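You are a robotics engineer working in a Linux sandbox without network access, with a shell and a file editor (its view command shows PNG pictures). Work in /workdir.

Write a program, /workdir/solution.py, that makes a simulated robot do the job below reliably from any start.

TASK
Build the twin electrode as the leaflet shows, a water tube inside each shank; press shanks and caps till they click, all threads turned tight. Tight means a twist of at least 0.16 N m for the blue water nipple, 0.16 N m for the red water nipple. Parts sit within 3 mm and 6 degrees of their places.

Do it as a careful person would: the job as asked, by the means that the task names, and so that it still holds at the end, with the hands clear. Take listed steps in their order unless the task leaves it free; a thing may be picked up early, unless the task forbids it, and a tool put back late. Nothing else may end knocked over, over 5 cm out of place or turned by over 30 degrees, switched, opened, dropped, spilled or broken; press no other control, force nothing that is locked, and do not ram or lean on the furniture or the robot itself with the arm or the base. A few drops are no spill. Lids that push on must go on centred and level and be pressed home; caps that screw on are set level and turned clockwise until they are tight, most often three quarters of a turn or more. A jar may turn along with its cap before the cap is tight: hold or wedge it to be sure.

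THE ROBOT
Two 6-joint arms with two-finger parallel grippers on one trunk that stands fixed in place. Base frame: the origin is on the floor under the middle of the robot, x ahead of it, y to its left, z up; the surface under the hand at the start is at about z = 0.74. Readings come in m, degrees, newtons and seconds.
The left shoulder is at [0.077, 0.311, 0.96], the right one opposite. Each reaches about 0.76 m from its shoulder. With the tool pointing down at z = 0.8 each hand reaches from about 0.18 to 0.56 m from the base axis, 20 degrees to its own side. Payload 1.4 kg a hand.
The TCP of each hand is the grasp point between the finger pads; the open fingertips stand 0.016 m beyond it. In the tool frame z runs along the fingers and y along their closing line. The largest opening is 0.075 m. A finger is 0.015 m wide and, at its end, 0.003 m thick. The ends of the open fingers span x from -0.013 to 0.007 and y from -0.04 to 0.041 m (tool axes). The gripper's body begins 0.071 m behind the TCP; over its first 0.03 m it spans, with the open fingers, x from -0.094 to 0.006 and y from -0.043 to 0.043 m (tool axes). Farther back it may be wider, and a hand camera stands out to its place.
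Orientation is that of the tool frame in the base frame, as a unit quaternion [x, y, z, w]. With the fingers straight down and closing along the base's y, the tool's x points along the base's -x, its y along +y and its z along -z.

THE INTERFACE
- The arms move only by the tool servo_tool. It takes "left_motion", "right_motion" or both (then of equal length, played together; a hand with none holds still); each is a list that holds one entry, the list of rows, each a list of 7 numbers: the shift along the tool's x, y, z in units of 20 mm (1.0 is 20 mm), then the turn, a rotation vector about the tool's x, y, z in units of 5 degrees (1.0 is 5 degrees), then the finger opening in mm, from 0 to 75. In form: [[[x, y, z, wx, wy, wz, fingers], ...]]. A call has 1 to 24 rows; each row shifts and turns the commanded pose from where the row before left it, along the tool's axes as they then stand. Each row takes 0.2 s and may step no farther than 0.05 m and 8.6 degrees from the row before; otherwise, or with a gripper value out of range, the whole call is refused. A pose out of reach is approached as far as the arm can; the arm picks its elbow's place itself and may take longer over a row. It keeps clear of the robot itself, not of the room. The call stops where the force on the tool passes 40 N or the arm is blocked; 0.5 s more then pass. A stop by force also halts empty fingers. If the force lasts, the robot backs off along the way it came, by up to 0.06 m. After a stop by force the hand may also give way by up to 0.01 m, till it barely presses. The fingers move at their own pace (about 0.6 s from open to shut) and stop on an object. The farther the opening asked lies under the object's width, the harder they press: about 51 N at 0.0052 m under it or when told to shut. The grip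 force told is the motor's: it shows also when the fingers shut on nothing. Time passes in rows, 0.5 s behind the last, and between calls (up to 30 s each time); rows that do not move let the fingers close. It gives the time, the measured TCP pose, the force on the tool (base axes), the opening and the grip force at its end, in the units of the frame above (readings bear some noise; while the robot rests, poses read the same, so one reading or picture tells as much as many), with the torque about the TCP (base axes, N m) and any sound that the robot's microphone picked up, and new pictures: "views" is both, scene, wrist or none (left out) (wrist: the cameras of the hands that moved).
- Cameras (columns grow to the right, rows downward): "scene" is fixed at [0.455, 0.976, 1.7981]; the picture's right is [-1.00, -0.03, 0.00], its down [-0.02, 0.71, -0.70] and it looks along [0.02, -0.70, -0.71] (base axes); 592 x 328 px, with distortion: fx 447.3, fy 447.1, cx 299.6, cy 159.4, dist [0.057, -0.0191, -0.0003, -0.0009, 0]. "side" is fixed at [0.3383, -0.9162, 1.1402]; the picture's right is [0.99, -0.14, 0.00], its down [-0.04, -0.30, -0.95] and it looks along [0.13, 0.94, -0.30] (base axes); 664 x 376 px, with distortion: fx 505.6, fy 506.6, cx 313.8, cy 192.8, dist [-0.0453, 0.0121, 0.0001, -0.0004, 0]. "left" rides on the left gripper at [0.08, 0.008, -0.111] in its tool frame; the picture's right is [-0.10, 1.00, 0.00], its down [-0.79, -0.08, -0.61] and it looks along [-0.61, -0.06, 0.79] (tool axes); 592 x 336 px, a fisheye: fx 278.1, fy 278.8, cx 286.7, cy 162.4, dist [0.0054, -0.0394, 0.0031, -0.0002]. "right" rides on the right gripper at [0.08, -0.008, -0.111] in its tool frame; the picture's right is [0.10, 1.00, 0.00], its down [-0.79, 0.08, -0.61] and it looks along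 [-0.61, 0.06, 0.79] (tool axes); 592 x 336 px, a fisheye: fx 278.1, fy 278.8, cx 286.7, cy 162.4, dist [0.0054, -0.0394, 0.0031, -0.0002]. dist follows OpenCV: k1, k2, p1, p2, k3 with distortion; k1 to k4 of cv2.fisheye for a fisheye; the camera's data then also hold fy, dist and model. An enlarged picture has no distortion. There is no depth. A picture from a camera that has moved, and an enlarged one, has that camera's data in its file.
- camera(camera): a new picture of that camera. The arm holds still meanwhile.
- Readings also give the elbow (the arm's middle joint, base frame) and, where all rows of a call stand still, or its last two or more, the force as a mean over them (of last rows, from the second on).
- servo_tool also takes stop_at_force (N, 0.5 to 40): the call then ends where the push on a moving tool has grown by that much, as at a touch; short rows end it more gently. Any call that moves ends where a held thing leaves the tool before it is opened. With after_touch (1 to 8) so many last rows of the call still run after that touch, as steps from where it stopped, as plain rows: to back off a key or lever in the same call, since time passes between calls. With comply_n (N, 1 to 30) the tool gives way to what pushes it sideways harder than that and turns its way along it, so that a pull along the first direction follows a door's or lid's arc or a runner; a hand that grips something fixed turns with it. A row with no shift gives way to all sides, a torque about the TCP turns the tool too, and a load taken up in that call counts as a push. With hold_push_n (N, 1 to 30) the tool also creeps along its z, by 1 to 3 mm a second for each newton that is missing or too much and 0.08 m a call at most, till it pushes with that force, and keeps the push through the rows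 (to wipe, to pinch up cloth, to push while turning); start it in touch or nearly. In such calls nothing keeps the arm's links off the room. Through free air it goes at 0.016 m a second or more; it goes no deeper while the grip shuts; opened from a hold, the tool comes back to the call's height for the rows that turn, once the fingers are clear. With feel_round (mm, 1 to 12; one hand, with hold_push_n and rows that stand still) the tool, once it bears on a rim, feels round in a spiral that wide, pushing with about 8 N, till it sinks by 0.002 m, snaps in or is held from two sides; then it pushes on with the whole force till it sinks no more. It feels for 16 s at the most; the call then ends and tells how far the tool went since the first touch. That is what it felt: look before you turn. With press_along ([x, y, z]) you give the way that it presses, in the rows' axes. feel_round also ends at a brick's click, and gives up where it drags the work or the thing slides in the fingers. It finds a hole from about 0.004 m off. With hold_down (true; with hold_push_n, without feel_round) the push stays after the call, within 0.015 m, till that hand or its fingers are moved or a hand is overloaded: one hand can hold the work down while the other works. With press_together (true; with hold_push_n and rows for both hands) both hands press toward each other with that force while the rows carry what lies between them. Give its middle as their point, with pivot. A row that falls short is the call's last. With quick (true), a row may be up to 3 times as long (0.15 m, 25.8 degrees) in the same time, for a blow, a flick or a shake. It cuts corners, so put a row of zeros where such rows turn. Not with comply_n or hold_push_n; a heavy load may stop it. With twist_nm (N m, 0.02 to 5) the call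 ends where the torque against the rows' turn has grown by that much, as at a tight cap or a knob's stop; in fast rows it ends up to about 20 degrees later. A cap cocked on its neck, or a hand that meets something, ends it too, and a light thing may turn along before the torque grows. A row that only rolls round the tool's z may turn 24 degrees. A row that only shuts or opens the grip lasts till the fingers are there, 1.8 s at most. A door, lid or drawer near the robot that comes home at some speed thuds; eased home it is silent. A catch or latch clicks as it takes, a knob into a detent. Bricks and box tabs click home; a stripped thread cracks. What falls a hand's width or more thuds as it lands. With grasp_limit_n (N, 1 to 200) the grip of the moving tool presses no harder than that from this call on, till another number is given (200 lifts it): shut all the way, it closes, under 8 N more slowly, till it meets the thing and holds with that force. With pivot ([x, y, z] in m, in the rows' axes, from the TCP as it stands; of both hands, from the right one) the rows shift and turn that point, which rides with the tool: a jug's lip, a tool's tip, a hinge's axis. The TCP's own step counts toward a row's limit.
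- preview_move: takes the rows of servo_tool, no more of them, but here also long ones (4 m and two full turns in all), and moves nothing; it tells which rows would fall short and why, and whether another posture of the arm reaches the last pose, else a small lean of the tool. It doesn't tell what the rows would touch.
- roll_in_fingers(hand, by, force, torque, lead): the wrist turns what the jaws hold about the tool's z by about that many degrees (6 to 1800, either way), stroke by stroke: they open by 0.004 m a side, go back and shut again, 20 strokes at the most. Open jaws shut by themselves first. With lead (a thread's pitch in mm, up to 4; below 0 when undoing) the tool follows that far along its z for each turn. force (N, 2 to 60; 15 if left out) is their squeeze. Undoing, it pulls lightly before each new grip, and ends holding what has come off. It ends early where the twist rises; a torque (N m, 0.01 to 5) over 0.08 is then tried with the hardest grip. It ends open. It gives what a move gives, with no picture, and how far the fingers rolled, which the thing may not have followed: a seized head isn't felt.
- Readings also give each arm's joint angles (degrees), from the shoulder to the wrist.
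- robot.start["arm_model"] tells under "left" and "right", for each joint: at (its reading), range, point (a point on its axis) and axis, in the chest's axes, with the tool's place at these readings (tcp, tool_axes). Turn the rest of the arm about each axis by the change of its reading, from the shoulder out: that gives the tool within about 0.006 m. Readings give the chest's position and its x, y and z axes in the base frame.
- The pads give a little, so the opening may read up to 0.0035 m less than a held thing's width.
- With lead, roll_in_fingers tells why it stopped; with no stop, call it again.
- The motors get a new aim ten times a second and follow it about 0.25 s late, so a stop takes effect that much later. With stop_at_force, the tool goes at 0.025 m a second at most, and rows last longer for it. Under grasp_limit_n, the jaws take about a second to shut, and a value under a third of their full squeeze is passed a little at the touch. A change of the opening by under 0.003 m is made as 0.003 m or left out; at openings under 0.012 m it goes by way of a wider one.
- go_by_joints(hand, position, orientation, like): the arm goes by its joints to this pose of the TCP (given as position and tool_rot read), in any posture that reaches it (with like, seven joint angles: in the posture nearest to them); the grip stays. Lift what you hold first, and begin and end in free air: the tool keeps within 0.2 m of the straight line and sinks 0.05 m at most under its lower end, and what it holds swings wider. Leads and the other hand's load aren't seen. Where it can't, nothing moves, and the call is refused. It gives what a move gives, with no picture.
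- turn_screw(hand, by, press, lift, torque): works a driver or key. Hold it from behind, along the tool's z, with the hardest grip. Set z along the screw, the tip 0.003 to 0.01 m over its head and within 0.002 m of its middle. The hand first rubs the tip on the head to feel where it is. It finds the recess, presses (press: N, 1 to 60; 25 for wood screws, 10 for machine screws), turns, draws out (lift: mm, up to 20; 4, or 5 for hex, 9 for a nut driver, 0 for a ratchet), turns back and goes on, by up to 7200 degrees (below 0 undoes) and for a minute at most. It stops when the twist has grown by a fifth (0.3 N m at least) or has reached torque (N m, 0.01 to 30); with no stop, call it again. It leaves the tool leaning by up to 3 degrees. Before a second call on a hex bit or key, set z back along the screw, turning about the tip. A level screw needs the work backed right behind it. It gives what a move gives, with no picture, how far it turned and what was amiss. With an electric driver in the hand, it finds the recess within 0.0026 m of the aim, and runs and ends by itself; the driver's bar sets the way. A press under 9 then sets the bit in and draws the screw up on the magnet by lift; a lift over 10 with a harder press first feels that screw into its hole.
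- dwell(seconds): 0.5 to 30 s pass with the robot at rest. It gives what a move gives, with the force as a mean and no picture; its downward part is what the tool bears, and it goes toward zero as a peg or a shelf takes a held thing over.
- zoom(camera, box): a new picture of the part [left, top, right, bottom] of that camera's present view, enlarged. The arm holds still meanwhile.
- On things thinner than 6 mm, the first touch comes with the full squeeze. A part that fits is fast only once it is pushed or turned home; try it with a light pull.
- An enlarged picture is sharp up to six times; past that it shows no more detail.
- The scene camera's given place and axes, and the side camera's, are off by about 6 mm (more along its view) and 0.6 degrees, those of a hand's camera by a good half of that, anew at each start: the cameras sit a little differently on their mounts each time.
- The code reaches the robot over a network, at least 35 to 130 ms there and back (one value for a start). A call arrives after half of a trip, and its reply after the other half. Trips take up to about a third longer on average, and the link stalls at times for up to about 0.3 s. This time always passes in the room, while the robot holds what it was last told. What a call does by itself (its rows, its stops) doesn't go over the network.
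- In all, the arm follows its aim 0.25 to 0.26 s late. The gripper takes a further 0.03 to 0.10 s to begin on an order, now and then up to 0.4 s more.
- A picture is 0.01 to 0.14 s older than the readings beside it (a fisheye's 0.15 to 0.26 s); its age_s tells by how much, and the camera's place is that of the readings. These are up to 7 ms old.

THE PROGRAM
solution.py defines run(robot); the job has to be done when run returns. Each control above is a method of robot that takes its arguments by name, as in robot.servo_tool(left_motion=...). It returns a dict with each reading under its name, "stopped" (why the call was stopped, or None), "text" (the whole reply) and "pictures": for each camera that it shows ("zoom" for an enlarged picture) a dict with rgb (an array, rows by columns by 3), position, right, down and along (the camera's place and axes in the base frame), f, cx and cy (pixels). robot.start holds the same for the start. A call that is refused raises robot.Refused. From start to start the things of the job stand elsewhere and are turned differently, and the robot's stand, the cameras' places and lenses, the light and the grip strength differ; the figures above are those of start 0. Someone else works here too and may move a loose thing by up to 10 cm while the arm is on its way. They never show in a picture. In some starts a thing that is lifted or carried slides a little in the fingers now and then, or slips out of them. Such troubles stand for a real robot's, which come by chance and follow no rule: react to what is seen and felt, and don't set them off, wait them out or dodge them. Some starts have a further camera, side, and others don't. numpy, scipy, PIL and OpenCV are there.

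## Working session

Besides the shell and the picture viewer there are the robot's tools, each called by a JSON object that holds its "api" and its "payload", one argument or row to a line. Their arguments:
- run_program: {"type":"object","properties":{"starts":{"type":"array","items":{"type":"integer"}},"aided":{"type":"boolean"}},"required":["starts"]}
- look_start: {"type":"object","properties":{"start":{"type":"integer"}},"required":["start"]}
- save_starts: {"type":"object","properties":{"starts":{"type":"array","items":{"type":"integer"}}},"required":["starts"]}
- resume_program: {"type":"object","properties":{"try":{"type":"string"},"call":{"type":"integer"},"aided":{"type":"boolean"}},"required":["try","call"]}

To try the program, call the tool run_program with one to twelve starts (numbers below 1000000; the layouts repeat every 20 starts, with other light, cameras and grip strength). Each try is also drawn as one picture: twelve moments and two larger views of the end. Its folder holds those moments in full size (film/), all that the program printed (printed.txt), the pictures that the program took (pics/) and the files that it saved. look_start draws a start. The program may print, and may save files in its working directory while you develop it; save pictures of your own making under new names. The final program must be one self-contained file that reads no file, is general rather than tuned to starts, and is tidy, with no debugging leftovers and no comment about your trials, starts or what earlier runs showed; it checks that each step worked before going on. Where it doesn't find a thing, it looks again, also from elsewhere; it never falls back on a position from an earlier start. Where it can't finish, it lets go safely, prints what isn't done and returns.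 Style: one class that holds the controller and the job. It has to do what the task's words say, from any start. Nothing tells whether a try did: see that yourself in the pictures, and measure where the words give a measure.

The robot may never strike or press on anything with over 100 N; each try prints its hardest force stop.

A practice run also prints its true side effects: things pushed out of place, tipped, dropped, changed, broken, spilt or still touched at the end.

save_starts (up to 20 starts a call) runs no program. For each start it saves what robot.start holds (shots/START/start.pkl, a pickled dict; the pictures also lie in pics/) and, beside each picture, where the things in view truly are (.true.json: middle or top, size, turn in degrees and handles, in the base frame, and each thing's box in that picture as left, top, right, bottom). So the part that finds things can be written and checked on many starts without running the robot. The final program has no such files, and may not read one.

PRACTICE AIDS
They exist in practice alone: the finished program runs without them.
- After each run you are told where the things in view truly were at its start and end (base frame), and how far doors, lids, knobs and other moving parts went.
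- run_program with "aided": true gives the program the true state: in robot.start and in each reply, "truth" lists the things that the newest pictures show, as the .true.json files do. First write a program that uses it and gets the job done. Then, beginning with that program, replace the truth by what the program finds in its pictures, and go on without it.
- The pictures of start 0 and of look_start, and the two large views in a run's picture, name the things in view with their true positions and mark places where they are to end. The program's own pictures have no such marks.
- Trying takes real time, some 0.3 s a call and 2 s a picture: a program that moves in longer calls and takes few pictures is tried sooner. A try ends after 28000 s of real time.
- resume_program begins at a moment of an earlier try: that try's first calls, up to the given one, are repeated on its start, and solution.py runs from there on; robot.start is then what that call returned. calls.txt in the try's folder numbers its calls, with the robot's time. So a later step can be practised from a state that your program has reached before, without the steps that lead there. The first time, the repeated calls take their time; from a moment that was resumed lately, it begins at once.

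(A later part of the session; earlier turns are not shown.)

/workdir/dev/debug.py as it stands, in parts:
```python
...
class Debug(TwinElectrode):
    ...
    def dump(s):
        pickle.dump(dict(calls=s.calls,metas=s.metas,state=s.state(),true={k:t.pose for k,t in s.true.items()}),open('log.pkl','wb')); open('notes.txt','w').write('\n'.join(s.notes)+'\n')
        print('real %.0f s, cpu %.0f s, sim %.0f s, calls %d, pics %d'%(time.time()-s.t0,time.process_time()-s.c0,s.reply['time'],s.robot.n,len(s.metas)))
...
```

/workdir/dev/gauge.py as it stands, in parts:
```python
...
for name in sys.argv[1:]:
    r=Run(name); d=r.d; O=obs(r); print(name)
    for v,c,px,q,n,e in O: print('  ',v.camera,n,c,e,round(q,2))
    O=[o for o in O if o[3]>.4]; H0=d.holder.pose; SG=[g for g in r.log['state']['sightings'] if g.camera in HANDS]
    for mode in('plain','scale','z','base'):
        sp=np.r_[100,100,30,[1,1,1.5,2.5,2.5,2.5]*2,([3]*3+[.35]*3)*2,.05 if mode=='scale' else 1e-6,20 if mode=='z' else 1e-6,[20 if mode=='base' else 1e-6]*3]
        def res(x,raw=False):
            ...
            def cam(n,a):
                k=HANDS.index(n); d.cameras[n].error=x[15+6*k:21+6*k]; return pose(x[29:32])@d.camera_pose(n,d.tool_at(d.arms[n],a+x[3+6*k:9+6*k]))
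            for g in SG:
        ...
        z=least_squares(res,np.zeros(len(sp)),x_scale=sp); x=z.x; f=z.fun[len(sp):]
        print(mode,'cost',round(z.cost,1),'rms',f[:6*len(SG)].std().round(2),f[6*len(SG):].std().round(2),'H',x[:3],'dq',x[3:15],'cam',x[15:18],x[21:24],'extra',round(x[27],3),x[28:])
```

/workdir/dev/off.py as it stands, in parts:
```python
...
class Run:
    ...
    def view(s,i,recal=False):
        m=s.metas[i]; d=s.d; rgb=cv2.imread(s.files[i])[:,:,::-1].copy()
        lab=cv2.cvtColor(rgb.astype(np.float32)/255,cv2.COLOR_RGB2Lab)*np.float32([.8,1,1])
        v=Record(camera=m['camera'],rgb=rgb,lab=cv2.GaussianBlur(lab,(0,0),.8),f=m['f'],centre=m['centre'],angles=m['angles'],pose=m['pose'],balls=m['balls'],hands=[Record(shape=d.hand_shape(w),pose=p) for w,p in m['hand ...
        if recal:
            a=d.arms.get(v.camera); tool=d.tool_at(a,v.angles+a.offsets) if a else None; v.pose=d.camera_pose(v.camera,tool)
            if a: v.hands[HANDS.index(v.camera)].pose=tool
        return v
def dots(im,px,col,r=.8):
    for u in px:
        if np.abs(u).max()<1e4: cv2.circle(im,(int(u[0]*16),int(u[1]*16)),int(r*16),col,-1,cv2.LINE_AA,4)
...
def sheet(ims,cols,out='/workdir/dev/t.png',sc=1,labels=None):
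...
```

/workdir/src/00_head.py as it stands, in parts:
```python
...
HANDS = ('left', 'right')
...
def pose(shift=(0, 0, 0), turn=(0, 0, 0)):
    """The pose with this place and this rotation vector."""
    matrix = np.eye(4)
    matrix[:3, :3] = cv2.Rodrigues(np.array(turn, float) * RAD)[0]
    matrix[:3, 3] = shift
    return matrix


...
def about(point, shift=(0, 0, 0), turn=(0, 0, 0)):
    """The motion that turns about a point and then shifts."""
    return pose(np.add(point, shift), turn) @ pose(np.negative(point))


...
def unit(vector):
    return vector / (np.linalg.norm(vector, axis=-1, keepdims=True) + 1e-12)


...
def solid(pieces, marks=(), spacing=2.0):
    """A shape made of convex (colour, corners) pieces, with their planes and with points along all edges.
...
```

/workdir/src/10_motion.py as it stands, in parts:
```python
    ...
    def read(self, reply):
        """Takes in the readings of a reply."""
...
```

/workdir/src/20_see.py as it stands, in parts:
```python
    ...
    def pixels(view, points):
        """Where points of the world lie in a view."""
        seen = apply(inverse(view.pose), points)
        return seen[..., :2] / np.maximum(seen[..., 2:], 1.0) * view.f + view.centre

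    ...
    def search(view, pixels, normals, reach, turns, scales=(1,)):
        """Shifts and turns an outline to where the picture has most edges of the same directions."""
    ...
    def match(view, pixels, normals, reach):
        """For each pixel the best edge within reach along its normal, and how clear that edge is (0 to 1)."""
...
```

{"api": "run_program", "payload": {
  "starts": [21,24,25,26,29,30,33,34,35,38],
  "aided": true
}}

```text
start 21: the program ran to its end; ended at 90 s after 86 calls; force stops 0; side effects: none; picture: runs/008_start21/film.png
truly, at the start (base frame, m): long water tube middle [0.416, 0.303, 0.791], turned -86.0 degrees; spatter sleeve middle [0.571, 0.399, 0.752], turned -146.0 degrees; short water tube middle [0.471, -0.079, 0.779], turned -96.0 degrees; spatter sleeve middle [0.544, -0.211, 0.752], turned 13.0 degrees; long shank middle [0.583, 0.063, 0.752], turned 94.0 degrees; welding cap middle [0.656, 0.406, 0.748], turned 83.0 degrees; blue water nipple middle [0.433, 0.132, 0.753], turned 179.0 degrees; blue dust cap middle [0.475, 0.37, 0.75], turned -38.0 degrees; short shank middle [0.66, -0.019, 0.752], turned -23.0 degrees; welding cap middle [0.44, -0.346, 0.748], turned 144.0 degrees; red water nipple middle [0.655, -0.156, 0.753], turned -155.0 degrees; red dust cap middle [0.558, -0.163, 0.75], turned 90.0 degrees; short shank block middle [0.471, -0.079, 0.75], turned -96.0 degrees; long shank block middle [0.416, 0.303, 0.75], turned -86.0 degrees
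truly, at the end (base frame, m): long water tube middle [0.416, 0.303, 0.791], turned -86.0 degrees; spatter sleeve middle [0.571, 0.399, 0.752], turned -146.0 degrees; short water tube middle [0.471, -0.079, 0.779], turned -96.0 degrees; spatter sleeve middle [0.544, -0.211, 0.752], turned 13.0 degrees; long shank middle [0.583, 0.063, 0.752], turned 94.0 degrees; welding cap middle [0.656, 0.406, 0.748], turned 83.0 degrees; blue water nipple middle [0.433, 0.132, 0.753], turned 179.0 degrees; blue dust cap middle [0.475, 0.37, 0.75], turned -38.0 degrees; short shank middle [0.66, -0.019, 0.752], turned -23.0 degrees; welding cap middle [0.44, -0.346, 0.748], turned 144.0 degrees; red water nipple middle [0.655, -0.156, 0.753], turned -155.0 degrees; red dust cap middle [0.558, -0.163, 0.75], turned 90.0 degrees; long shank block middle [0.416, 0.303, 0.75], turned -86.0 degrees
reads files: 1584
[48 t51] shares [0.96, 0.85, 0.86, 0.77, 0.82, 0.81, 0.83, 0.89, 0.83, 0.87, 0.85, 0.88] holder [525.7, 107.7] 1.1
real 125 s, cpu 6 s, sim 90 s, calls 86, pics 34

start 24: the program ran to its end; ended at 101 s after 89 calls; force stops 0; side effects: none; picture: runs/008_start24/film.png
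truly, at the start (base frame, m): long water tube middle [0.491, 0.338, 0.791], turned -99.0 degrees; spatter sleeve middle [0.419, 0.19, 0.752], turned 70.0 degrees; short water tube middle [0.588, -0.166, 0.779], turned -88.0 degrees; spatter sleeve middle [0.394, 0.044, 0.752], turned -126.0 degrees; long shank middle [0.556, 0.253, 0.752], turned 57.0 degrees; welding cap middle [0.658, 0.498, 0.748], turned 95.0 degrees; blue water nipple middle [0.622, 0.27, 0.753], turned 15.0 degrees; blue dust cap middle [0.631, 0.083, 0.75], turned -10.0 degrees; short shank middle [0.526, -0.292, 0.752], turned -114.0 degrees; welding cap middle [0.446, 0.019, 0.748], turned -124.0 degrees; red water nipple middle [0.42, -0.071, 0.753], turned -122.0 degrees; red dust cap middle [0.552, -0.085, 0.75], turned 71.0 degrees; long shank block middle [0.491, 0.338, 0.75], turned -99.0 degrees; short shank block middle [0.588, -0.166, 0.75], turned -88.0 degrees
truly, at the end (base frame, m): long water tube middle [0.491, 0.338, 0.791], turned -99.0 degrees; spatter sleeve middle [0.419, 0.19, 0.752], turned 70.0 degrees; short water tube middle [0.588, -0.166, 0.779], turned -88.0 degrees; spatter sleeve middle [0.394, 0.044, 0.752], turned -126.0 degrees; long shank middle [0.556, 0.253, 0.752], turned 57.0 degrees; welding cap middle [0.658, 0.498, 0.748], turned 95.0 degrees; blue water nipple middle [0.622, 0.27, 0.753], turned 15.0 degrees; blue dust cap middle [0.631, 0.083, 0.75], turned -10.0 degrees; short shank middle [0.526, -0.292, 0.752], turned -114.0 degrees; welding cap middle [0.446, 0.019, 0.748], turned -124.0 degrees; red water nipple middle [0.42, -0.071, 0.753], turned -122.0 degrees; red dust cap middle [0.552, -0.085, 0.75], turned 71.0 degrees; long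 shank block middle [0.491, 0.338, 0.75], turned -99.0 degrees
reads files: 1584
[51 t60] shares [0.92, 0.85, 0.88, 0.85, 0.78, 0.83, 0.79, 0.82, 0.87, 0.79, 0.85, 0.87, 0.9] holder [524.6, 91.2] -1.1
real 117 s, cpu 8 s, sim 101 s, calls 89, pics 35

start 25: the program ran to its end; ended at 95 s after 89 calls; force stops 0; side effects: none; picture: runs/008_start25/film.png
truly, at the start (base frame, m): long water tube middle [0.503, 0.173, 0.791], turned -93.0 degrees; spatter sleeve middle [0.387, -0.033, 0.752], turned -73.0 degrees; short water tube middle [0.614, -0.304, 0.779], turned -67.0 degrees; spatter sleeve middle [0.379, -0.247, 0.752], turned 155.0 degrees; long shank middle [0.592, 0.062, 0.752], turned 130.0 degrees; welding cap middle [0.585, 0.248, 0.748], turned 144.0 degrees; blue water nipple middle [0.394, 0.247, 0.753], turned -59.0 degrees; blue dust cap middle [0.399, -0.134, 0.75], turned 29.0 degrees; short shank middle [0.32, -0.355, 0.752], turned 148.0 degrees; welding cap middle [0.626, -0.106, 0.748], turned 93.0 degrees; red water nipple middle [0.618, -0.071, 0.753], turned 129.0 degrees; red dust cap middle [0.333, -0.171, 0.75], turned -23.0 degrees; long shank block middle [0.503, 0.173, 0.75], turned -93.0 degrees; short shank block middle [0.614, -0.304, 0.75], turned -67.0 degrees
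truly, at the end (base frame, m): long water tube middle [0.503, 0.173, 0.791], turned -93.0 degrees; spatter sleeve middle [0.387, -0.033, 0.752], turned -73.0 degrees; short water tube middle [0.614, -0.304, 0.779], turned -67.0 degrees; spatter sleeve middle [0.379, -0.247, 0.752], turned 155.0 degrees; long shank middle [0.592, 0.062, 0.752], turned 130.0 degrees; welding cap middle [0.585, 0.248, 0.748], turned 144.0 degrees; blue water nipple middle [0.394, 0.247, 0.753], turned -59.0 degrees; blue dust cap middle [0.399, -0.134, 0.75], turned 29.0 degrees; short shank middle [0.32, -0.355, 0.752], turned 148.0 degrees; welding cap middle [0.626, -0.106, 0.748], turned 93.0 degrees; red water nipple middle [0.618, -0.071, 0.753], turned 129.0 degrees; red dust cap middle [0.333, -0.171, 0.75], turned -23.0 degrees; long shank block middle [0.503, 0.173, 0.75], turned -93.0 degrees; short shank block middle [0.614, -0.304, 0.75], turned -67.0 degrees
reads files: 1584
[51 t56] shares [0.93, 0.82, 0.85, 0.77, 0.79, 0.82, 0.81, 0.89, 0.83, 0.77, 0.83, 0.88, 0.89] holder [518.6, -103.0] -0.1
real 127 s, cpu 7 s, sim 96 s, calls 89, pics 35

start 26: the program ran to its end; ended at 97 s after 89 calls; force stops 0; side effects: none; picture: runs/008_start26/film.png
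truly, at the start (base frame, m): long water tube middle [0.529, 0.234, 0.791], turned -107.0 degrees; spatter sleeve middle [0.655, -0.001, 0.752], turned 42.0 degrees; short water tube middle [0.473, -0.275, 0.779], turned -86.0 degrees; spatter sleeve middle [0.593, -0.169, 0.752], turned 96.0 degrees; long shank middle [0.432, 0.183, 0.752], turned 12.0 degrees; welding cap middle [0.339, 0.327, 0.748], turned -17.0 degrees; blue water nipple middle [0.466, 0.356, 0.753], turned 16.0 degrees; blue dust cap middle [0.656, 0.253, 0.75], turned 71.0 degrees; short shank middle [0.609, -0.382, 0.752], turned -14.0 degrees; welding cap middle [0.454, -0.36, 0.748], turned -179.0 degrees; red water nipple middle [0.576, -0.297, 0.753], turned 150.0 degrees; red dust cap middle [0.346, -0.114, 0.75], turned -168.0 degrees; long shank block middle [0.529, 0.234, 0.75], turned -107.0 degrees; short shank block middle [0.473, -0.275, 0.75], turned -86.0 degrees
truly, at the end (base frame, m): long water tube middle [0.529, 0.234, 0.791], turned -107.0 degrees; spatter sleeve middle [0.655, -0.001, 0.752], turned 42.0 degrees; short water tube middle [0.473, -0.275, 0.779], turned -86.0 degrees; spatter sleeve middle [0.593, -0.169, 0.752], turned 96.0 degrees; long shank middle [0.432, 0.183, 0.752], turned 12.0 degrees; welding cap middle [0.339, 0.327, 0.748], turned -17.0 degrees; blue water nipple middle [0.466, 0.356, 0.753], turned 16.0 degrees; blue dust cap middle [0.656, 0.253, 0.75], turned 71.0 degrees; short shank middle [0.609, -0.382, 0.752], turned -14.0 degrees; welding cap middle [0.454, -0.36, 0.748], turned -179.0 degrees; red water nipple middle [0.576, -0.297, 0.753], turned 150.0 degrees; red dust cap middle [0.346, -0.114, 0.75], turned -168.0 degrees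; short shank block middle [0.473, -0.275, 0.75], turned -86.0 degrees; long shank block middle [0.529, 0.234, 0.75], turned -107.0 degrees
reads files: 1584
[51 t58] shares [0.81, 0.85, 0.86, 0.83, 0.79, 0.89, 0.87, 0.8, 0.94, 0.82, 0.87, 0.89, 0.89] holder [516.9, -16.7] -2.1
real 144 s, cpu 7 s, sim 97 s, calls 89, pics 35

start 29: the program ran to its end; ended at 99 s after 89 calls; force stops 0; side effects: none; picture: runs/008_start29/film.png
truly, at the start (base frame, m): long water tube middle [0.564, 0.319, 0.791], turned -95.0 degrees; spatter sleeve middle [0.425, 0.328, 0.752], turned 39.0 degrees; short water tube middle [0.474, -0.209, 0.779], turned -59.0 degrees; spatter sleeve middle [0.411, 0.057, 0.752], turned 90.0 degrees; long shank middle [0.349, 0.059, 0.752], turned -86.0 degrees; welding cap middle [0.605, 0.191, 0.748], turned -69.0 degrees; blue water nipple middle [0.349, -0.011, 0.753], turned -60.0 degrees; blue dust cap middle [0.533, 0.22, 0.75], turned -131.0 degrees; short shank middle [0.383, -0.364, 0.752], turned -151.0 degrees; welding cap middle [0.594, -0.175, 0.748], turned 80.0 degrees; red water nipple middle [0.33, -0.36, 0.753], turned 124.0 degrees; red dust cap middle [0.43, -0.05, 0.75], turned -121.0 degrees; short shank block middle [0.474, -0.209, 0.75], turned -59.0 degrees; long shank block middle [0.564, 0.319, 0.75], turned -95.0 degrees
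truly, at the end (base frame, m): long water tube middle [0.564, 0.319, 0.791], turned -95.0 degrees; spatter sleeve middle [0.425, 0.328, 0.752], turned 39.0 degrees; short water tube middle [0.474, -0.209, 0.779], turned -59.0 degrees; spatter sleeve middle [0.411, 0.057, 0.752], turned 90.0 degrees; long shank middle [0.349, 0.059, 0.752], turned -86.0 degrees; welding cap middle [0.605, 0.191, 0.748], turned -69.0 degrees; blue water nipple middle [0.349, -0.011, 0.753], turned -60.0 degrees; blue dust cap middle [0.533, 0.22, 0.75], turned -131.0 degrees; short shank middle [0.383, -0.364, 0.752], turned -151.0 degrees; welding cap middle [0.594, -0.175, 0.748], turned 80.0 degrees; red water nipple middle [0.33, -0.36, 0.753], turned 124.0 degrees; red dust cap middle [0.43, -0.05, 0.75], turned -121.0 degrees; short shank block middle [0.474, -0.209, 0.75], turned -59.0 degrees; long shank block middle [0.564, 0.319, 0.75], turned -95.0 degrees
reads files: 1584
[51 t59] shares [0.83, 0.87, 0.88, 0.85, 0.82, 0.87, 0.88, 0.87, 0.94, 0.86, 0.88, 0.89, 0.89] holder [529.7, 38.7] -1.2
real 127 s, cpu 7 s, sim 99 s, calls 89, pics 35

start 30: the program ran to its end; ended at 92 s after 89 calls; force stops 0; side effects: none; picture: runs/008_start30/film.png
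truly, at the start (base frame, m): long water tube middle [0.529, 0.279, 0.791], turned -91.0 degrees; spatter sleeve middle [0.458, 0.341, 0.752], turned -124.0 degrees; short water tube middle [0.542, -0.188, 0.779], turned -93.0 degrees; spatter sleeve middle [0.349, -0.162, 0.752], turned -165.0 degrees; long shank middle [0.44, 0.106, 0.755], turned -114.0 degrees; welding cap middle [0.726, 0.422, 0.748], turned 152.0 degrees; blue water nipple middle [0.376, 0.28, 0.753], turned -107.0 degrees; blue dust cap middle [0.599, 0.144, 0.75], turned 164.0 degrees; short shank middle [0.416, -0.107, 0.752], turned 89.0 degrees; welding cap middle [0.535, -0.294, 0.748], turned -90.0 degrees; red water nipple middle [0.606, -0.115, 0.753], turned 135.0 degrees; red dust cap middle [0.619, -0.27, 0.75], turned -12.0 degrees; long shank block middle [0.529, 0.279, 0.75], turned -91.0 degrees; short shank block middle [0.542, -0.188, 0.75], turned -93.0 degrees
truly, at the end (base frame, m): long water tube middle [0.529, 0.279, 0.791], turned -91.0 degrees; spatter sleeve middle [0.458, 0.341, 0.752], turned -124.0 degrees; short water tube middle [0.542, -0.188, 0.779], turned -93.0 degrees; spatter sleeve middle [0.349, -0.162, 0.752], turned -165.0 degrees; long shank middle [0.44, 0.106, 0.755], turned -114.0 degrees; welding cap middle [0.726, 0.422, 0.748], turned 152.0 degrees; blue water nipple middle [0.376, 0.28, 0.753], turned -107.0 degrees; blue dust cap middle [0.599, 0.144, 0.75], turned 164.0 degrees; short shank middle [0.416, -0.107, 0.752], turned 89.0 degrees; welding cap middle [0.535, -0.294, 0.748], turned -90.0 degrees; red water nipple middle [0.606, -0.115, 0.753], turned 135.0 degrees; red dust cap middle [0.619, -0.27, 0.75], turned -12.0 degrees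; long shank block middle [0.529, 0.279, 0.75], turned -91.0 degrees; short shank block middle [0.542, -0.188, 0.75], turned -93.0 degrees
reads files: 1584
[51 t55] shares [0.89, 0.86, 0.88, 0.8, 0.83, 0.85, 0.89, 0.89, 0.9, 0.83, 0.82, 0.89, 0.86] holder [527.1, 51.4] -0.2
real 121 s, cpu 7 s, sim 92 s, calls 89, pics 35

start 33: the program ran to its end; ended at 101 s after 89 calls; force stops 0; side effects: none; picture: runs/008_start33/film.png
truly, at the start (base frame, m): long water tube middle [0.497, 0.144, 0.791], turned -107.0 degrees; spatter sleeve middle [0.336, 0.066, 0.752], turned 55.0 degrees; short water tube middle [0.398, -0.325, 0.779], turned -88.0 degrees; spatter sleeve middle [0.371, -0.163, 0.752], turned -70.0 degrees; long shank middle [0.497, 0.297, 0.752], turned 112.0 degrees; welding cap middle [0.728, 0.044, 0.748], turned 80.0 degrees; blue water nipple middle [0.487, 0.194, 0.756], turned 64.0 degrees; blue dust cap middle [0.735, 0.135, 0.75], turned 71.0 degrees; short shank middle [0.628, -0.42, 0.752], turned 33.0 degrees; welding cap middle [0.469, -0.082, 0.748], turned 109.0 degrees; red water nipple middle [0.506, -0.288, 0.753], turned 167.0 degrees; red dust cap middle [0.326, -0.114, 0.75], turned 98.0 degrees; short shank block middle [0.398, -0.325, 0.75], turned -88.0 degrees; long shank block middle [0.497, 0.144, 0.75], turned -107.0 degrees
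truly, at the end (base frame, m): long water tube middle [0.497, 0.144, 0.791], turned -107.0 degrees; spatter sleeve middle [0.336, 0.066, 0.752], turned 55.0 degrees; short water tube middle [0.398, -0.325, 0.779], turned -88.0 degrees; spatter sleeve middle [0.371, -0.163, 0.752], turned -70.0 degrees; long shank middle [0.497, 0.297, 0.752], turned 112.0 degrees; welding cap middle [0.728, 0.044, 0.748], turned 80.0 degrees; blue water nipple middle [0.487, 0.194, 0.756], turned 64.0 degrees; blue dust cap middle [0.735, 0.135, 0.75], turned 71.0 degrees; short shank middle [0.628, -0.42, 0.752], turned 33.0 degrees; welding cap middle [0.469, -0.082, 0.748], turned 109.0 degrees; red water nipple middle [0.506, -0.288, 0.753], turned 167.0 degrees; red dust cap middle [0.326, -0.114, 0.75], turned 98.0 degrees; short shank block middle [0.398, -0.325, 0.75], turned -88.0 degrees; long shank block middle [0.497, 0.144, 0.75], turned -107.0 degrees
reads files: 1584
[51 t59] shares [0.84, 0.84, 0.86, 0.78, 0.82, 0.82, 0.87, 0.87, 0.88, 0.86, 0.85, 0.89, 0.9] holder [520.1, -102.6] 0.0
real 128 s, cpu 7 s, sim 101 s, calls 89, pics 35

start 34: the program ran to its end; ended at 100 s after 92 calls; force stops 0; side effects: none; picture: runs/008_start34/film.png
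truly, at the start (base frame, m): long water tube middle [0.457, 0.24, 0.791], turned -85.0 degrees; spatter sleeve middle [0.384, 0.152, 0.752], turned -121.0 degrees; short water tube middle [0.508, -0.284, 0.779], turned -100.0 degrees; spatter sleeve middle [0.355, -0.157, 0.752], turned -127.0 degrees; long shank middle [0.395, -0.037, 0.752], turned -142.0 degrees; welding cap middle [0.633, 0.118, 0.748], turned 162.0 degrees; blue water nipple middle [0.564, 0.215, 0.753], turned -39.0 degrees; blue dust cap middle [0.633, 0.308, 0.75], turned 48.0 degrees; short shank middle [0.762, -0.233, 0.752], turned 168.0 degrees; welding cap middle [0.381, -0.283, 0.748], turned -18.0 degrees; red water nipple middle [0.608, -0.395, 0.753], turned -178.0 degrees; red dust cap middle [0.414, -0.11, 0.75], turned -135.0 degrees; long shank block middle [0.457, 0.24, 0.75], turned -85.0 degrees; short shank block middle [0.508, -0.284, 0.75], turned -100.0 degrees
truly, at the end (base frame, m): long water tube middle [0.457, 0.24, 0.791], turned -85.0 degrees; spatter sleeve middle [0.384, 0.152, 0.752], turned -121.0 degrees; short water tube middle [0.508, -0.284, 0.779], turned -100.0 degrees; spatter sleeve middle [0.355, -0.157, 0.752], turned -127.0 degrees; long shank middle [0.395, -0.037, 0.752], turned -142.0 degrees; welding cap middle [0.633, 0.118, 0.748], turned 162.0 degrees; blue water nipple middle [0.564, 0.215, 0.753], turned -39.0 degrees; blue dust cap middle [0.633, 0.308, 0.75], turned 48.0 degrees; short shank middle [0.762, -0.233, 0.752], turned 168.0 degrees; welding cap middle [0.381, -0.283, 0.748], turned -18.0 degrees; red water nipple middle [0.608, -0.395, 0.753], turned -178.0 degrees; red dust cap middle [0.414, -0.11, 0.75], turned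 -135.0 degrees; long shank block middle [0.457, 0.24, 0.75], turned -85.0 degrees; short shank block middle [0.508, -0.284, 0.75], turned -100.0 degrees
reads files: 1584
[54 t61] shares [0.87, 0.82, 0.87, 0.79, 0.73, 0.76, 0.76, 0.9, 0.86, 0.84, 0.82, 0.87, 0.87] holder [526.9, 24.2] 2.7
real 131 s, cpu 8 s, sim 100 s, calls 92, pics 36

start 35: the program ran to its end; ended at 99 s after 89 calls; force stops 0; side effects: none; picture: runs/008_start35/film.png
truly, at the start (base frame, m): long water tube middle [0.416, 0.278, 0.791], turned -80.0 degrees; spatter sleeve middle [0.697, 0.311, 0.752], turned -121.0 degrees; short water tube middle [0.45, -0.216, 0.779], turned -85.0 degrees; spatter sleeve middle [0.293, -0.061, 0.752], turned 31.0 degrees; long shank middle [0.601, 0.115, 0.752], turned -8.0 degrees; welding cap middle [0.528, 0.316, 0.748], turned 53.0 degrees; blue water nipple middle [0.422, 0.112, 0.753], turned -3.0 degrees; blue dust cap middle [0.686, 0.367, 0.75], turned -125.0 degrees; short shank middle [0.735, -0.149, 0.752], turned 41.0 degrees; welding cap middle [0.375, 0.021, 0.748], turned -150.0 degrees; red water nipple middle [0.61, -0.271, 0.753], turned 157.0 degrees; red dust cap middle [0.392, -0.315, 0.75], turned -94.0 degrees; long shank block middle [0.416, 0.278, 0.75], turned -80.0 degrees; short shank block middle [0.45, -0.216, 0.75], turned -85.0 degrees
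truly, at the end (base frame, m): long water tube middle [0.416, 0.278, 0.791], turned -80.0 degrees; spatter sleeve middle [0.697, 0.311, 0.752], turned -121.0 degrees; short water tube middle [0.45, -0.216, 0.779], turned -85.0 degrees; spatter sleeve middle [0.293, -0.061, 0.752], turned 31.0 degrees; long shank middle [0.601, 0.115, 0.752], turned -8.0 degrees; welding cap middle [0.528, 0.316, 0.748], turned 53.0 degrees; blue water nipple middle [0.422, 0.112, 0.753], turned -3.0 degrees; blue dust cap middle [0.686, 0.367, 0.75], turned -125.0 degrees; short shank middle [0.735, -0.149, 0.752], turned 41.0 degrees; welding cap middle [0.375, 0.021, 0.748], turned -150.0 degrees; red water nipple middle [0.61, -0.271, 0.753], turned 157.0 degrees; red dust cap middle [0.392, -0.315, 0.75], turned -94.0 degrees; long shank block middle [0.416, 0.278, 0.75], turned -80.0 degrees; short shank block middle [0.45, -0.216, 0.75], turned -85.0 degrees
reads files: 1584
[51 t58] shares [0.91, 0.88, 0.88, 0.78, 0.81, 0.85, 0.89, 0.89, 0.85, 0.8, 0.82, 0.88, 0.86] holder [534.1, 46.6] -0.7
real 128 s, cpu 7 s, sim 99 s, calls 89, pics 35

start 38: the program ran to its end; ended at 97 s after 89 calls; force stops 0; side effects: none; picture: runs/008_start38/film.png
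truly, at the start (base frame, m): long water tube middle [0.499, 0.215, 0.791], turned -86.0 degrees; spatter sleeve middle [0.378, 0.278, 0.752], turned -173.0 degrees; short water tube middle [0.521, -0.256, 0.779], turned -69.0 degrees; spatter sleeve middle [0.403, 0.01, 0.752], turned 133.0 degrees; long shank middle [0.319, 0.076, 0.752], turned 114.0 degrees; welding cap middle [0.61, 0.297, 0.748], turned -9.0 degrees; blue water nipple middle [0.669, 0.218, 0.753], turned 56.0 degrees; blue dust cap middle [0.446, 0.138, 0.75], turned -86.0 degrees; short shank middle [0.555, -0.445, 0.752], turned -53.0 degrees; welding cap middle [0.444, -0.075, 0.748], turned -163.0 degrees; red water nipple middle [0.392, -0.094, 0.753], turned 68.0 degrees; red dust cap middle [0.582, -0.37, 0.75], turned 105.0 degrees; long shank block middle [0.499, 0.215, 0.75], turned -86.0 degrees; short shank block middle [0.521, -0.256, 0.75], turned -69.0 degrees; leaflet middle [0.745, -0.123, 0.873], turned -88.0 degrees
truly, at the end (base frame, m): long water tube middle [0.499, 0.215, 0.791], turned -86.0 degrees; spatter sleeve middle [0.378, 0.278, 0.752], turned -173.0 degrees; short water tube middle [0.521, -0.256, 0.779], turned -69.0 degrees; spatter sleeve middle [0.403, 0.01, 0.752], turned 133.0 degrees; long shank middle [0.319, 0.076, 0.752], turned 114.0 degrees; welding cap middle [0.61, 0.297, 0.748], turned -9.0 degrees; blue water nipple middle [0.669, 0.218, 0.753], turned 56.0 degrees; blue dust cap middle [0.446, 0.138, 0.75], turned -86.0 degrees; short shank middle [0.555, -0.445, 0.752], turned -53.0 degrees; welding cap middle [0.444, -0.075, 0.748], turned -163.0 degrees; red water nipple middle [0.392, -0.094, 0.753], turned 68.0 degrees; red dust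 cap middle [0.582, -0.37, 0.75], turned 105.0 degrees; long shank block middle [0.499, 0.215, 0.75], turned -86.0 degrees; short shank block middle [0.521, -0.256, 0.75], turned -69.0 degrees
reads files: 1584
[51 t57] shares [0.9, 0.81, 0.88, 0.78, 0.78, 0.88, 0.87, 0.87, 0.88, 0.79, 0.82, 0.88, 0.87] holder [518.9, 6.2] 0.7
real 130 s, cpu 7 s, sim 97 s, calls 89, pics 35
```

```bash
cd /workdir/dev; python3 - <<'EOF'
import re
s=open('gauge.py').read()
s=s.replace("; print(name)\n    for v,c,px,q,n,e in O: print('  ',v.camera,n,c,e,round(q,2))","")
s=s.replace("for mode in('plain','scale','z','base'):","for mode in('flat','base'):").replace("[20 if mode=='base' else 1e-6]*3]","20,20,20 if mode=='base' else 1e-6,[2 if mode=='base' else 1e-6]*2,2]")
s=s.replace("pose(x[29:32])","about((0,0,220),x[29:32],x[32:35])")
s=s.replace("print(mode,'cost'","print(name[4:],mode,'cost'").replace(",'H',x[:3],'dq',x[3:15],'cam',x[15:18],x[21:24],'extra',round(x[27],3),x[28:])",",'cam',x[15:18],x[21:24],'base',x[29:32],x[32:].round(2).tolist())")
open('gauge.py','w').write(s)
EOF
python3 gauge.py 007_start0 007_start2 008_start{21,24,25,26,29,30,33,34,35,38}
```

```text
start0 flat cost 23.4 rms 0.56 0.69 cam [-1.3 -4.6  1.3] [ 4.1 -1.8 -0.9] base [ 9.3 -0.  -0. ] [0.0, -0.0, 0.05]
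start0 base cost 15.4 rms 0.48 0.58 cam [ 0.2 -2.   0.9] [ 2.6  0.7 -1.3] base [ 6.5 -0.2 -7.1] [-0.01, -0.86, 0.07]
start2 flat cost 33.8 rms 0.59 1.24 cam [ 1.2  0.2 -4.1] [-0.1 -0.3 -6.1] base [-5.7 -0.4 -0. ] [-0.0, -0.0, 1.0]
start2 base cost 23.2 rms 0.46 0.98 cam [ 0.3  1.5 -4.2] [-0.4  0.5 -5.8] base [-10.8   2.2  -5.2] [-0.15, -0.9, 0.69]
start21 flat cost 29.9 rms 0.56 0.95 cam [3.9 0.1 4.5] [-0.  -6.3  3.4] base [-1.7 -1.9 -0. ] [0.0, -0.0, -0.79]
start21 base cost 23.9 rms 0.5 0.85 cam [5.1 2.2 3.8] [-0.9 -3.6  3.4] base [-3.9 -2.9 -8.4] [0.17, -0.71, -0.78]
start24 flat cost 49.1 rms 0.82 1.15 cam [-0.1 -4.2 -3.6] [-0.  -4.5  2.9] base [ 9.5 -3.1 -0. ] [0.0, -0.0, 1.74]
start24 base cost 31.7 rms 0.61 0.87 cam [ 1.7  0.2 -4.2] [-2.3  0.2  2.4] base [  5.7  -4.7 -13.3] [0.12, -1.19, 1.82]
start25 flat cost 29.0 rms 0.59 0.95 cam [-1.4 -3.3  2.3] [1.2 0.3 5.9] base [ 9.5  0.5 -0. ] [-0.0, -0.0, 0.32]
start25 base cost 26.0 rms 0.54 0.99 cam [-1.2 -0.6  1.7] [0.2 1.5 5.5] base [ 8.5  1.4 -4.8] [-0.29, -0.34, 0.27]
start26 flat cost 83.2 rms 0.82 2.18 cam [ 0.8 -5.7 -3. ] [ 3.2 -5.6  4.2] base [11.2 -1.1 -0. ] [0.0, -0.0, 2.04]
start26 base cost 71.2 rms 0.73 2.06 cam [ 2.3 -1.4 -4. ] [ 2.  -1.5  2.8] base [  8.3  -1.7 -11.8] [-0.03, -0.75, 2.15]
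start29 flat cost 38.7 rms 0.7 1.17 cam [ 1.1 -5.5  0.4] [-1.1 -4.1  0.7] base [ 2.8 -0.7 -0. ] [0.0, -0.0, 1.65]
start29 base cost 28.0 rms 0.57 0.98 cam [ 2.6 -2.  -0.7] [-2.7  0.1 -0.1] base [  0.   -1.3 -11. ] [0.04, -0.79, 1.66]
start30 flat cost 15.5 rms 0.49 0.7 cam [-1.9 -0.5  2. ] [ 0.3 -0.3 -2.9] base [ 3.  -1.3 -0. ] [-0.0, -0.0, 0.04]
start30 base cost 13.3 rms 0.45 0.63 cam [-1.6  1.2  1.9] [-0.5  1.  -3.4] base [ 1.6 -0.6 -4.4] [-0.11, -0.33, 0.02]
start33 flat cost 497.5 rms 2.82 4.88 cam [-5.8 -7.   3.4] [ 0.2  0.6 -5.1] base [10.9  5.1 -0. ] [-0.0, 0.0, -0.18]
start33 base cost 466.0 rms 2.76 4.6 cam [-7.   1.   3.9] [-2.1  1.5 -7.8] base [  9.9   9.6 -11.5] [-1.01, -0.05, -0.22]
start34 flat cost 794.5 rms 4.28 3.56 cam [ -7.6 -15.6  14. ] [-2.8 -0.6  3.6] base [-4.9 -2.2 -0. ] [-0.0, 0.0, -1.38]
start34 base cost 720.1 rms 4.1 3.07 cam [-8.5 -5.7  9.7] [-4.1  7.6  0. ] base [ -8.5   0.9 -28. ] [-0.45, -0.24, -1.72]
start35 flat cost 23.5 rms 0.59 0.88 cam [-0.8 -2.5  0.4] [-1.3 -1.3 -1.4] base [-1.6 -3.7 -0. ] [-0.0, -0.0, 0.83]
start35 base cost 16.0 rms 0.48 0.62 cam [0.2 0.4 0.4] [-2.9  1.5 -2.4] base [-4.4 -3.  -7.5] [-0.07, -0.75, 0.82]
start38 flat cost 32.4 rms 0.69 0.77 cam [-3.2 -1.  -3.4] [ 4.4 -1.5 -0.2] base [13.   0.7 -0. ] [0.0, -0.0, -0.68]
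start38 base cost 24.3 rms 0.56 0.7 cam [-1.9  2.  -4.3] [ 3.2  1.7 -0.6] base [10.4  0.5 -9. ] [-0.02, -0.73, -0.69]
```

```bash
cd /workdir/dev; cat > fing.py <<'EOF'
from off import *
from scipy.optimize import least_squares
RUNS=['007_start0','007_start2']+['008_start%d'%k for k in(21,24,25,26,29,30,33,34,35,38)]
def shape(p,w):
    x1,x0,t0,zk,tk,xk,t2,x2,x1k,g=p
    outl=([(x1,16,0,t0),(x0,16,0,t0),(x1k,zk,0,tk),(xk,zk,0,tk)],[(x1k,zk,0,tk),(xk,zk,0,tk),(x1k,-33,g,t2),(x2,-33,g,t2)])
    s=solid([('dark',np.array([(x,sd*(w/2+y),z) for x,z,a,b in o for y in(a,b)])) for o in outl for sd in(-1,1)],spacing=1.5)
    return s
def lines(p,w):
    x1,x0,t0,zk,tk,xk,t2,x2,x1k,g=p; P=[];T=[]
    for sd in(-1,1):
        for a,b,n in(((x0,0,16),(xk,0,zk),16),((xk,0,zk),(x2,g,-33),10),((x1,t0,16),(x1k,tk,zk),16),((x1k,tk,zk),(x1k,t2,-33),14),((x1,0,16),(x0,0,16),6),((x1,0,16),(x1,t0,16),3)):
            a=np.array(a)*(1,sd,1)+(0,sd*w/2,0); b=np.array(b)*(1,sd,1)+(0,sd*w/2,0); t=(np.arange(n)[:,None]+.7)/(n+.4); P.append(a+t*(b-a)); T.append(np.tile(unit(b-a),(n,1)))
    return np.vstack(P),np.vstack(T)
D=[]
for name in RUNS:
    r=Run(name)
    for h in HANDS:
        vs=[r.view(i) for i,m in enumerate(r.metas) if m['camera']==h and m['tag'].startswith('close')][:3]
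        if vs: D.append(Record(d=r.d,h=h,vs=vs,mount=r.d.cameras[h].mount,x=np.zeros(6),name=name,w=vs[0].meta['hands'][HANDS.index(h)][0]))
p=np.array([6,-6,3,-12,7,-28,15,-45,6,0.5]); p0=p.copy(); sp=np.array([.7,1,1,5,3,5,3,5,1,1.]); sc=np.array([3,3,3,.35,.35,.35])
def px(e,v,P,x): v.pose=e.mount@pose(x[:3],x[3:]); return e.d.pixels(v,P)
for reach in(0,10,6,4,3,2):
    L=[]
    for e in D:
        P,T=lines(p,e.w)
        for v in e.vs:
            u=px(e,v,P,e.x); n=unit(px(e,v,P+.1*T,e.x)-u)[:,::-1]*(-1,1); ok=((u>4)&(u<588)).all(1)
            if reach: t,w=e.d.match(v,u,n,reach)
            else: t=u.copy(); t[ok]=e.d.search(v,u[ok],n[ok],28,(0,),(.96,.98,1,1.02,1.04)); w=np.ones(len(u))
            L.append((e,v,n,t,w*ok))
    def res(z,raw=False):
        P={w:lines(z[:10],w)[0] for w in {e.w for e in D}}; o=[]
        for e,v,n,t,w in L:
            k=[q is e for q in D].index(True); o.append(((px(e,v,P[e.w],z[10+6*k:16+6*k])-t)*n).sum(1)*(1 if raw else np.sqrt(w)/(reach/2+.3 if reach else 3)))
        if raw: return np.array(o)
        o=np.concatenate(o); return np.r_[o/(1+o*o)**.35,(z[:10]-p0)/sp*(1 if reach else 30),z[10:]/np.tile(sc,len(D))]
    z=least_squares(res,np.r_[p,np.ravel([e.x for e in D])],max_nfev=6).x; p=z[:10]
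    for k,e in enumerate(D): e.x=z[10+6*k:16+6*k]
    R=res(z,True); W=np.array([l[4] for l in L]); print(reach,p.round(2).tolist(),(W*(np.abs(R)<1)).sum()/(W>0).sum())
X=np.array([e.x for e in D]); print(X.mean(0).round(2).tolist(),X.std(0).round(2).tolist()); print(np.median(R,0)[:65].round(1))
pickle.dump({(e.name,e.h):e.x for e in D},open('fing.pkl','wb'))
ims=[]
for e in D[::4][:6]:
    v=e.vs[0]; u=px(e,v,lines(p,e.w)[0],e.x)
    for c in(u[0],u[65]):
        A=np.array([[3,0,150-3*c[0]],[0,3,130-3*c[1]]]); im=cv2.warpAffine(cv2.convertScaleAbs(v.rgb[:,:,::-1],alpha=1.6),A,(300,450),flags=cv2.INTER_CUBIC); dots(im,u*3+A[:,2],(0,0,255),1); ims.append(im)
sheet(ims,6)
EOF
python3 fing.py
```

```text
0 [6.0, -5.98, 3.02, -12.14, 7.03, -27.75, 14.96, -44.99, 6.0, 0.5] 0.614309585295458
10 [5.71, -5.94, 2.84, -11.85, 7.2, -27.96, 15.9, -43.65, 6.41, 0.97] 0.8981649243991332
6 [5.7, -5.97, 2.86, -11.94, 7.14, -28.02, 15.85, -44.22, 6.47, 1.12] 0.9289825918330956
4 [5.71, -6.01, 2.84, -12.05, 7.08, -28.12, 15.74, -45.28, 6.56, 1.38] 0.9342827277218383
3 [5.71, -6.02, 2.83, -12.13, 7.04, -28.2, 15.66, -45.78, 6.61, 1.52] 0.9349598175175216
2 [5.73, -6.0, 2.8, -12.12, 7.04, -28.26, 15.67, -46.52, 6.59, 1.69] 0.9354677701609682
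[0.44, -1.12, 1.48, 0.04, -0.02, 0.04] [1.95, 2.04, 3.16, 0.26, 0.18, 0.21]
[-0.5 -0.3 -0.2 -0.1  0.1  0.3  0.4  0.5  0.5  0.3  0.  -0.3 -0.5 -0.6 -0.7 -0.8 -0.2  0.4  0.1  0.8  0.7  0.3  0.7  0.4  0.5  0.3  0.   0.   0.   0.   0.   0.   0.   0.   0.1  0.   0.   0.   0.
  0.1  0.  -0.1 -0.1  0.   0.   0.   0.   0.   0.   0.  -0.  -0.1 -0.  -0.   0.   0.  -0.   0.   0.   0.   0.  -0.2  1.4 -0.2 -0.3]
```

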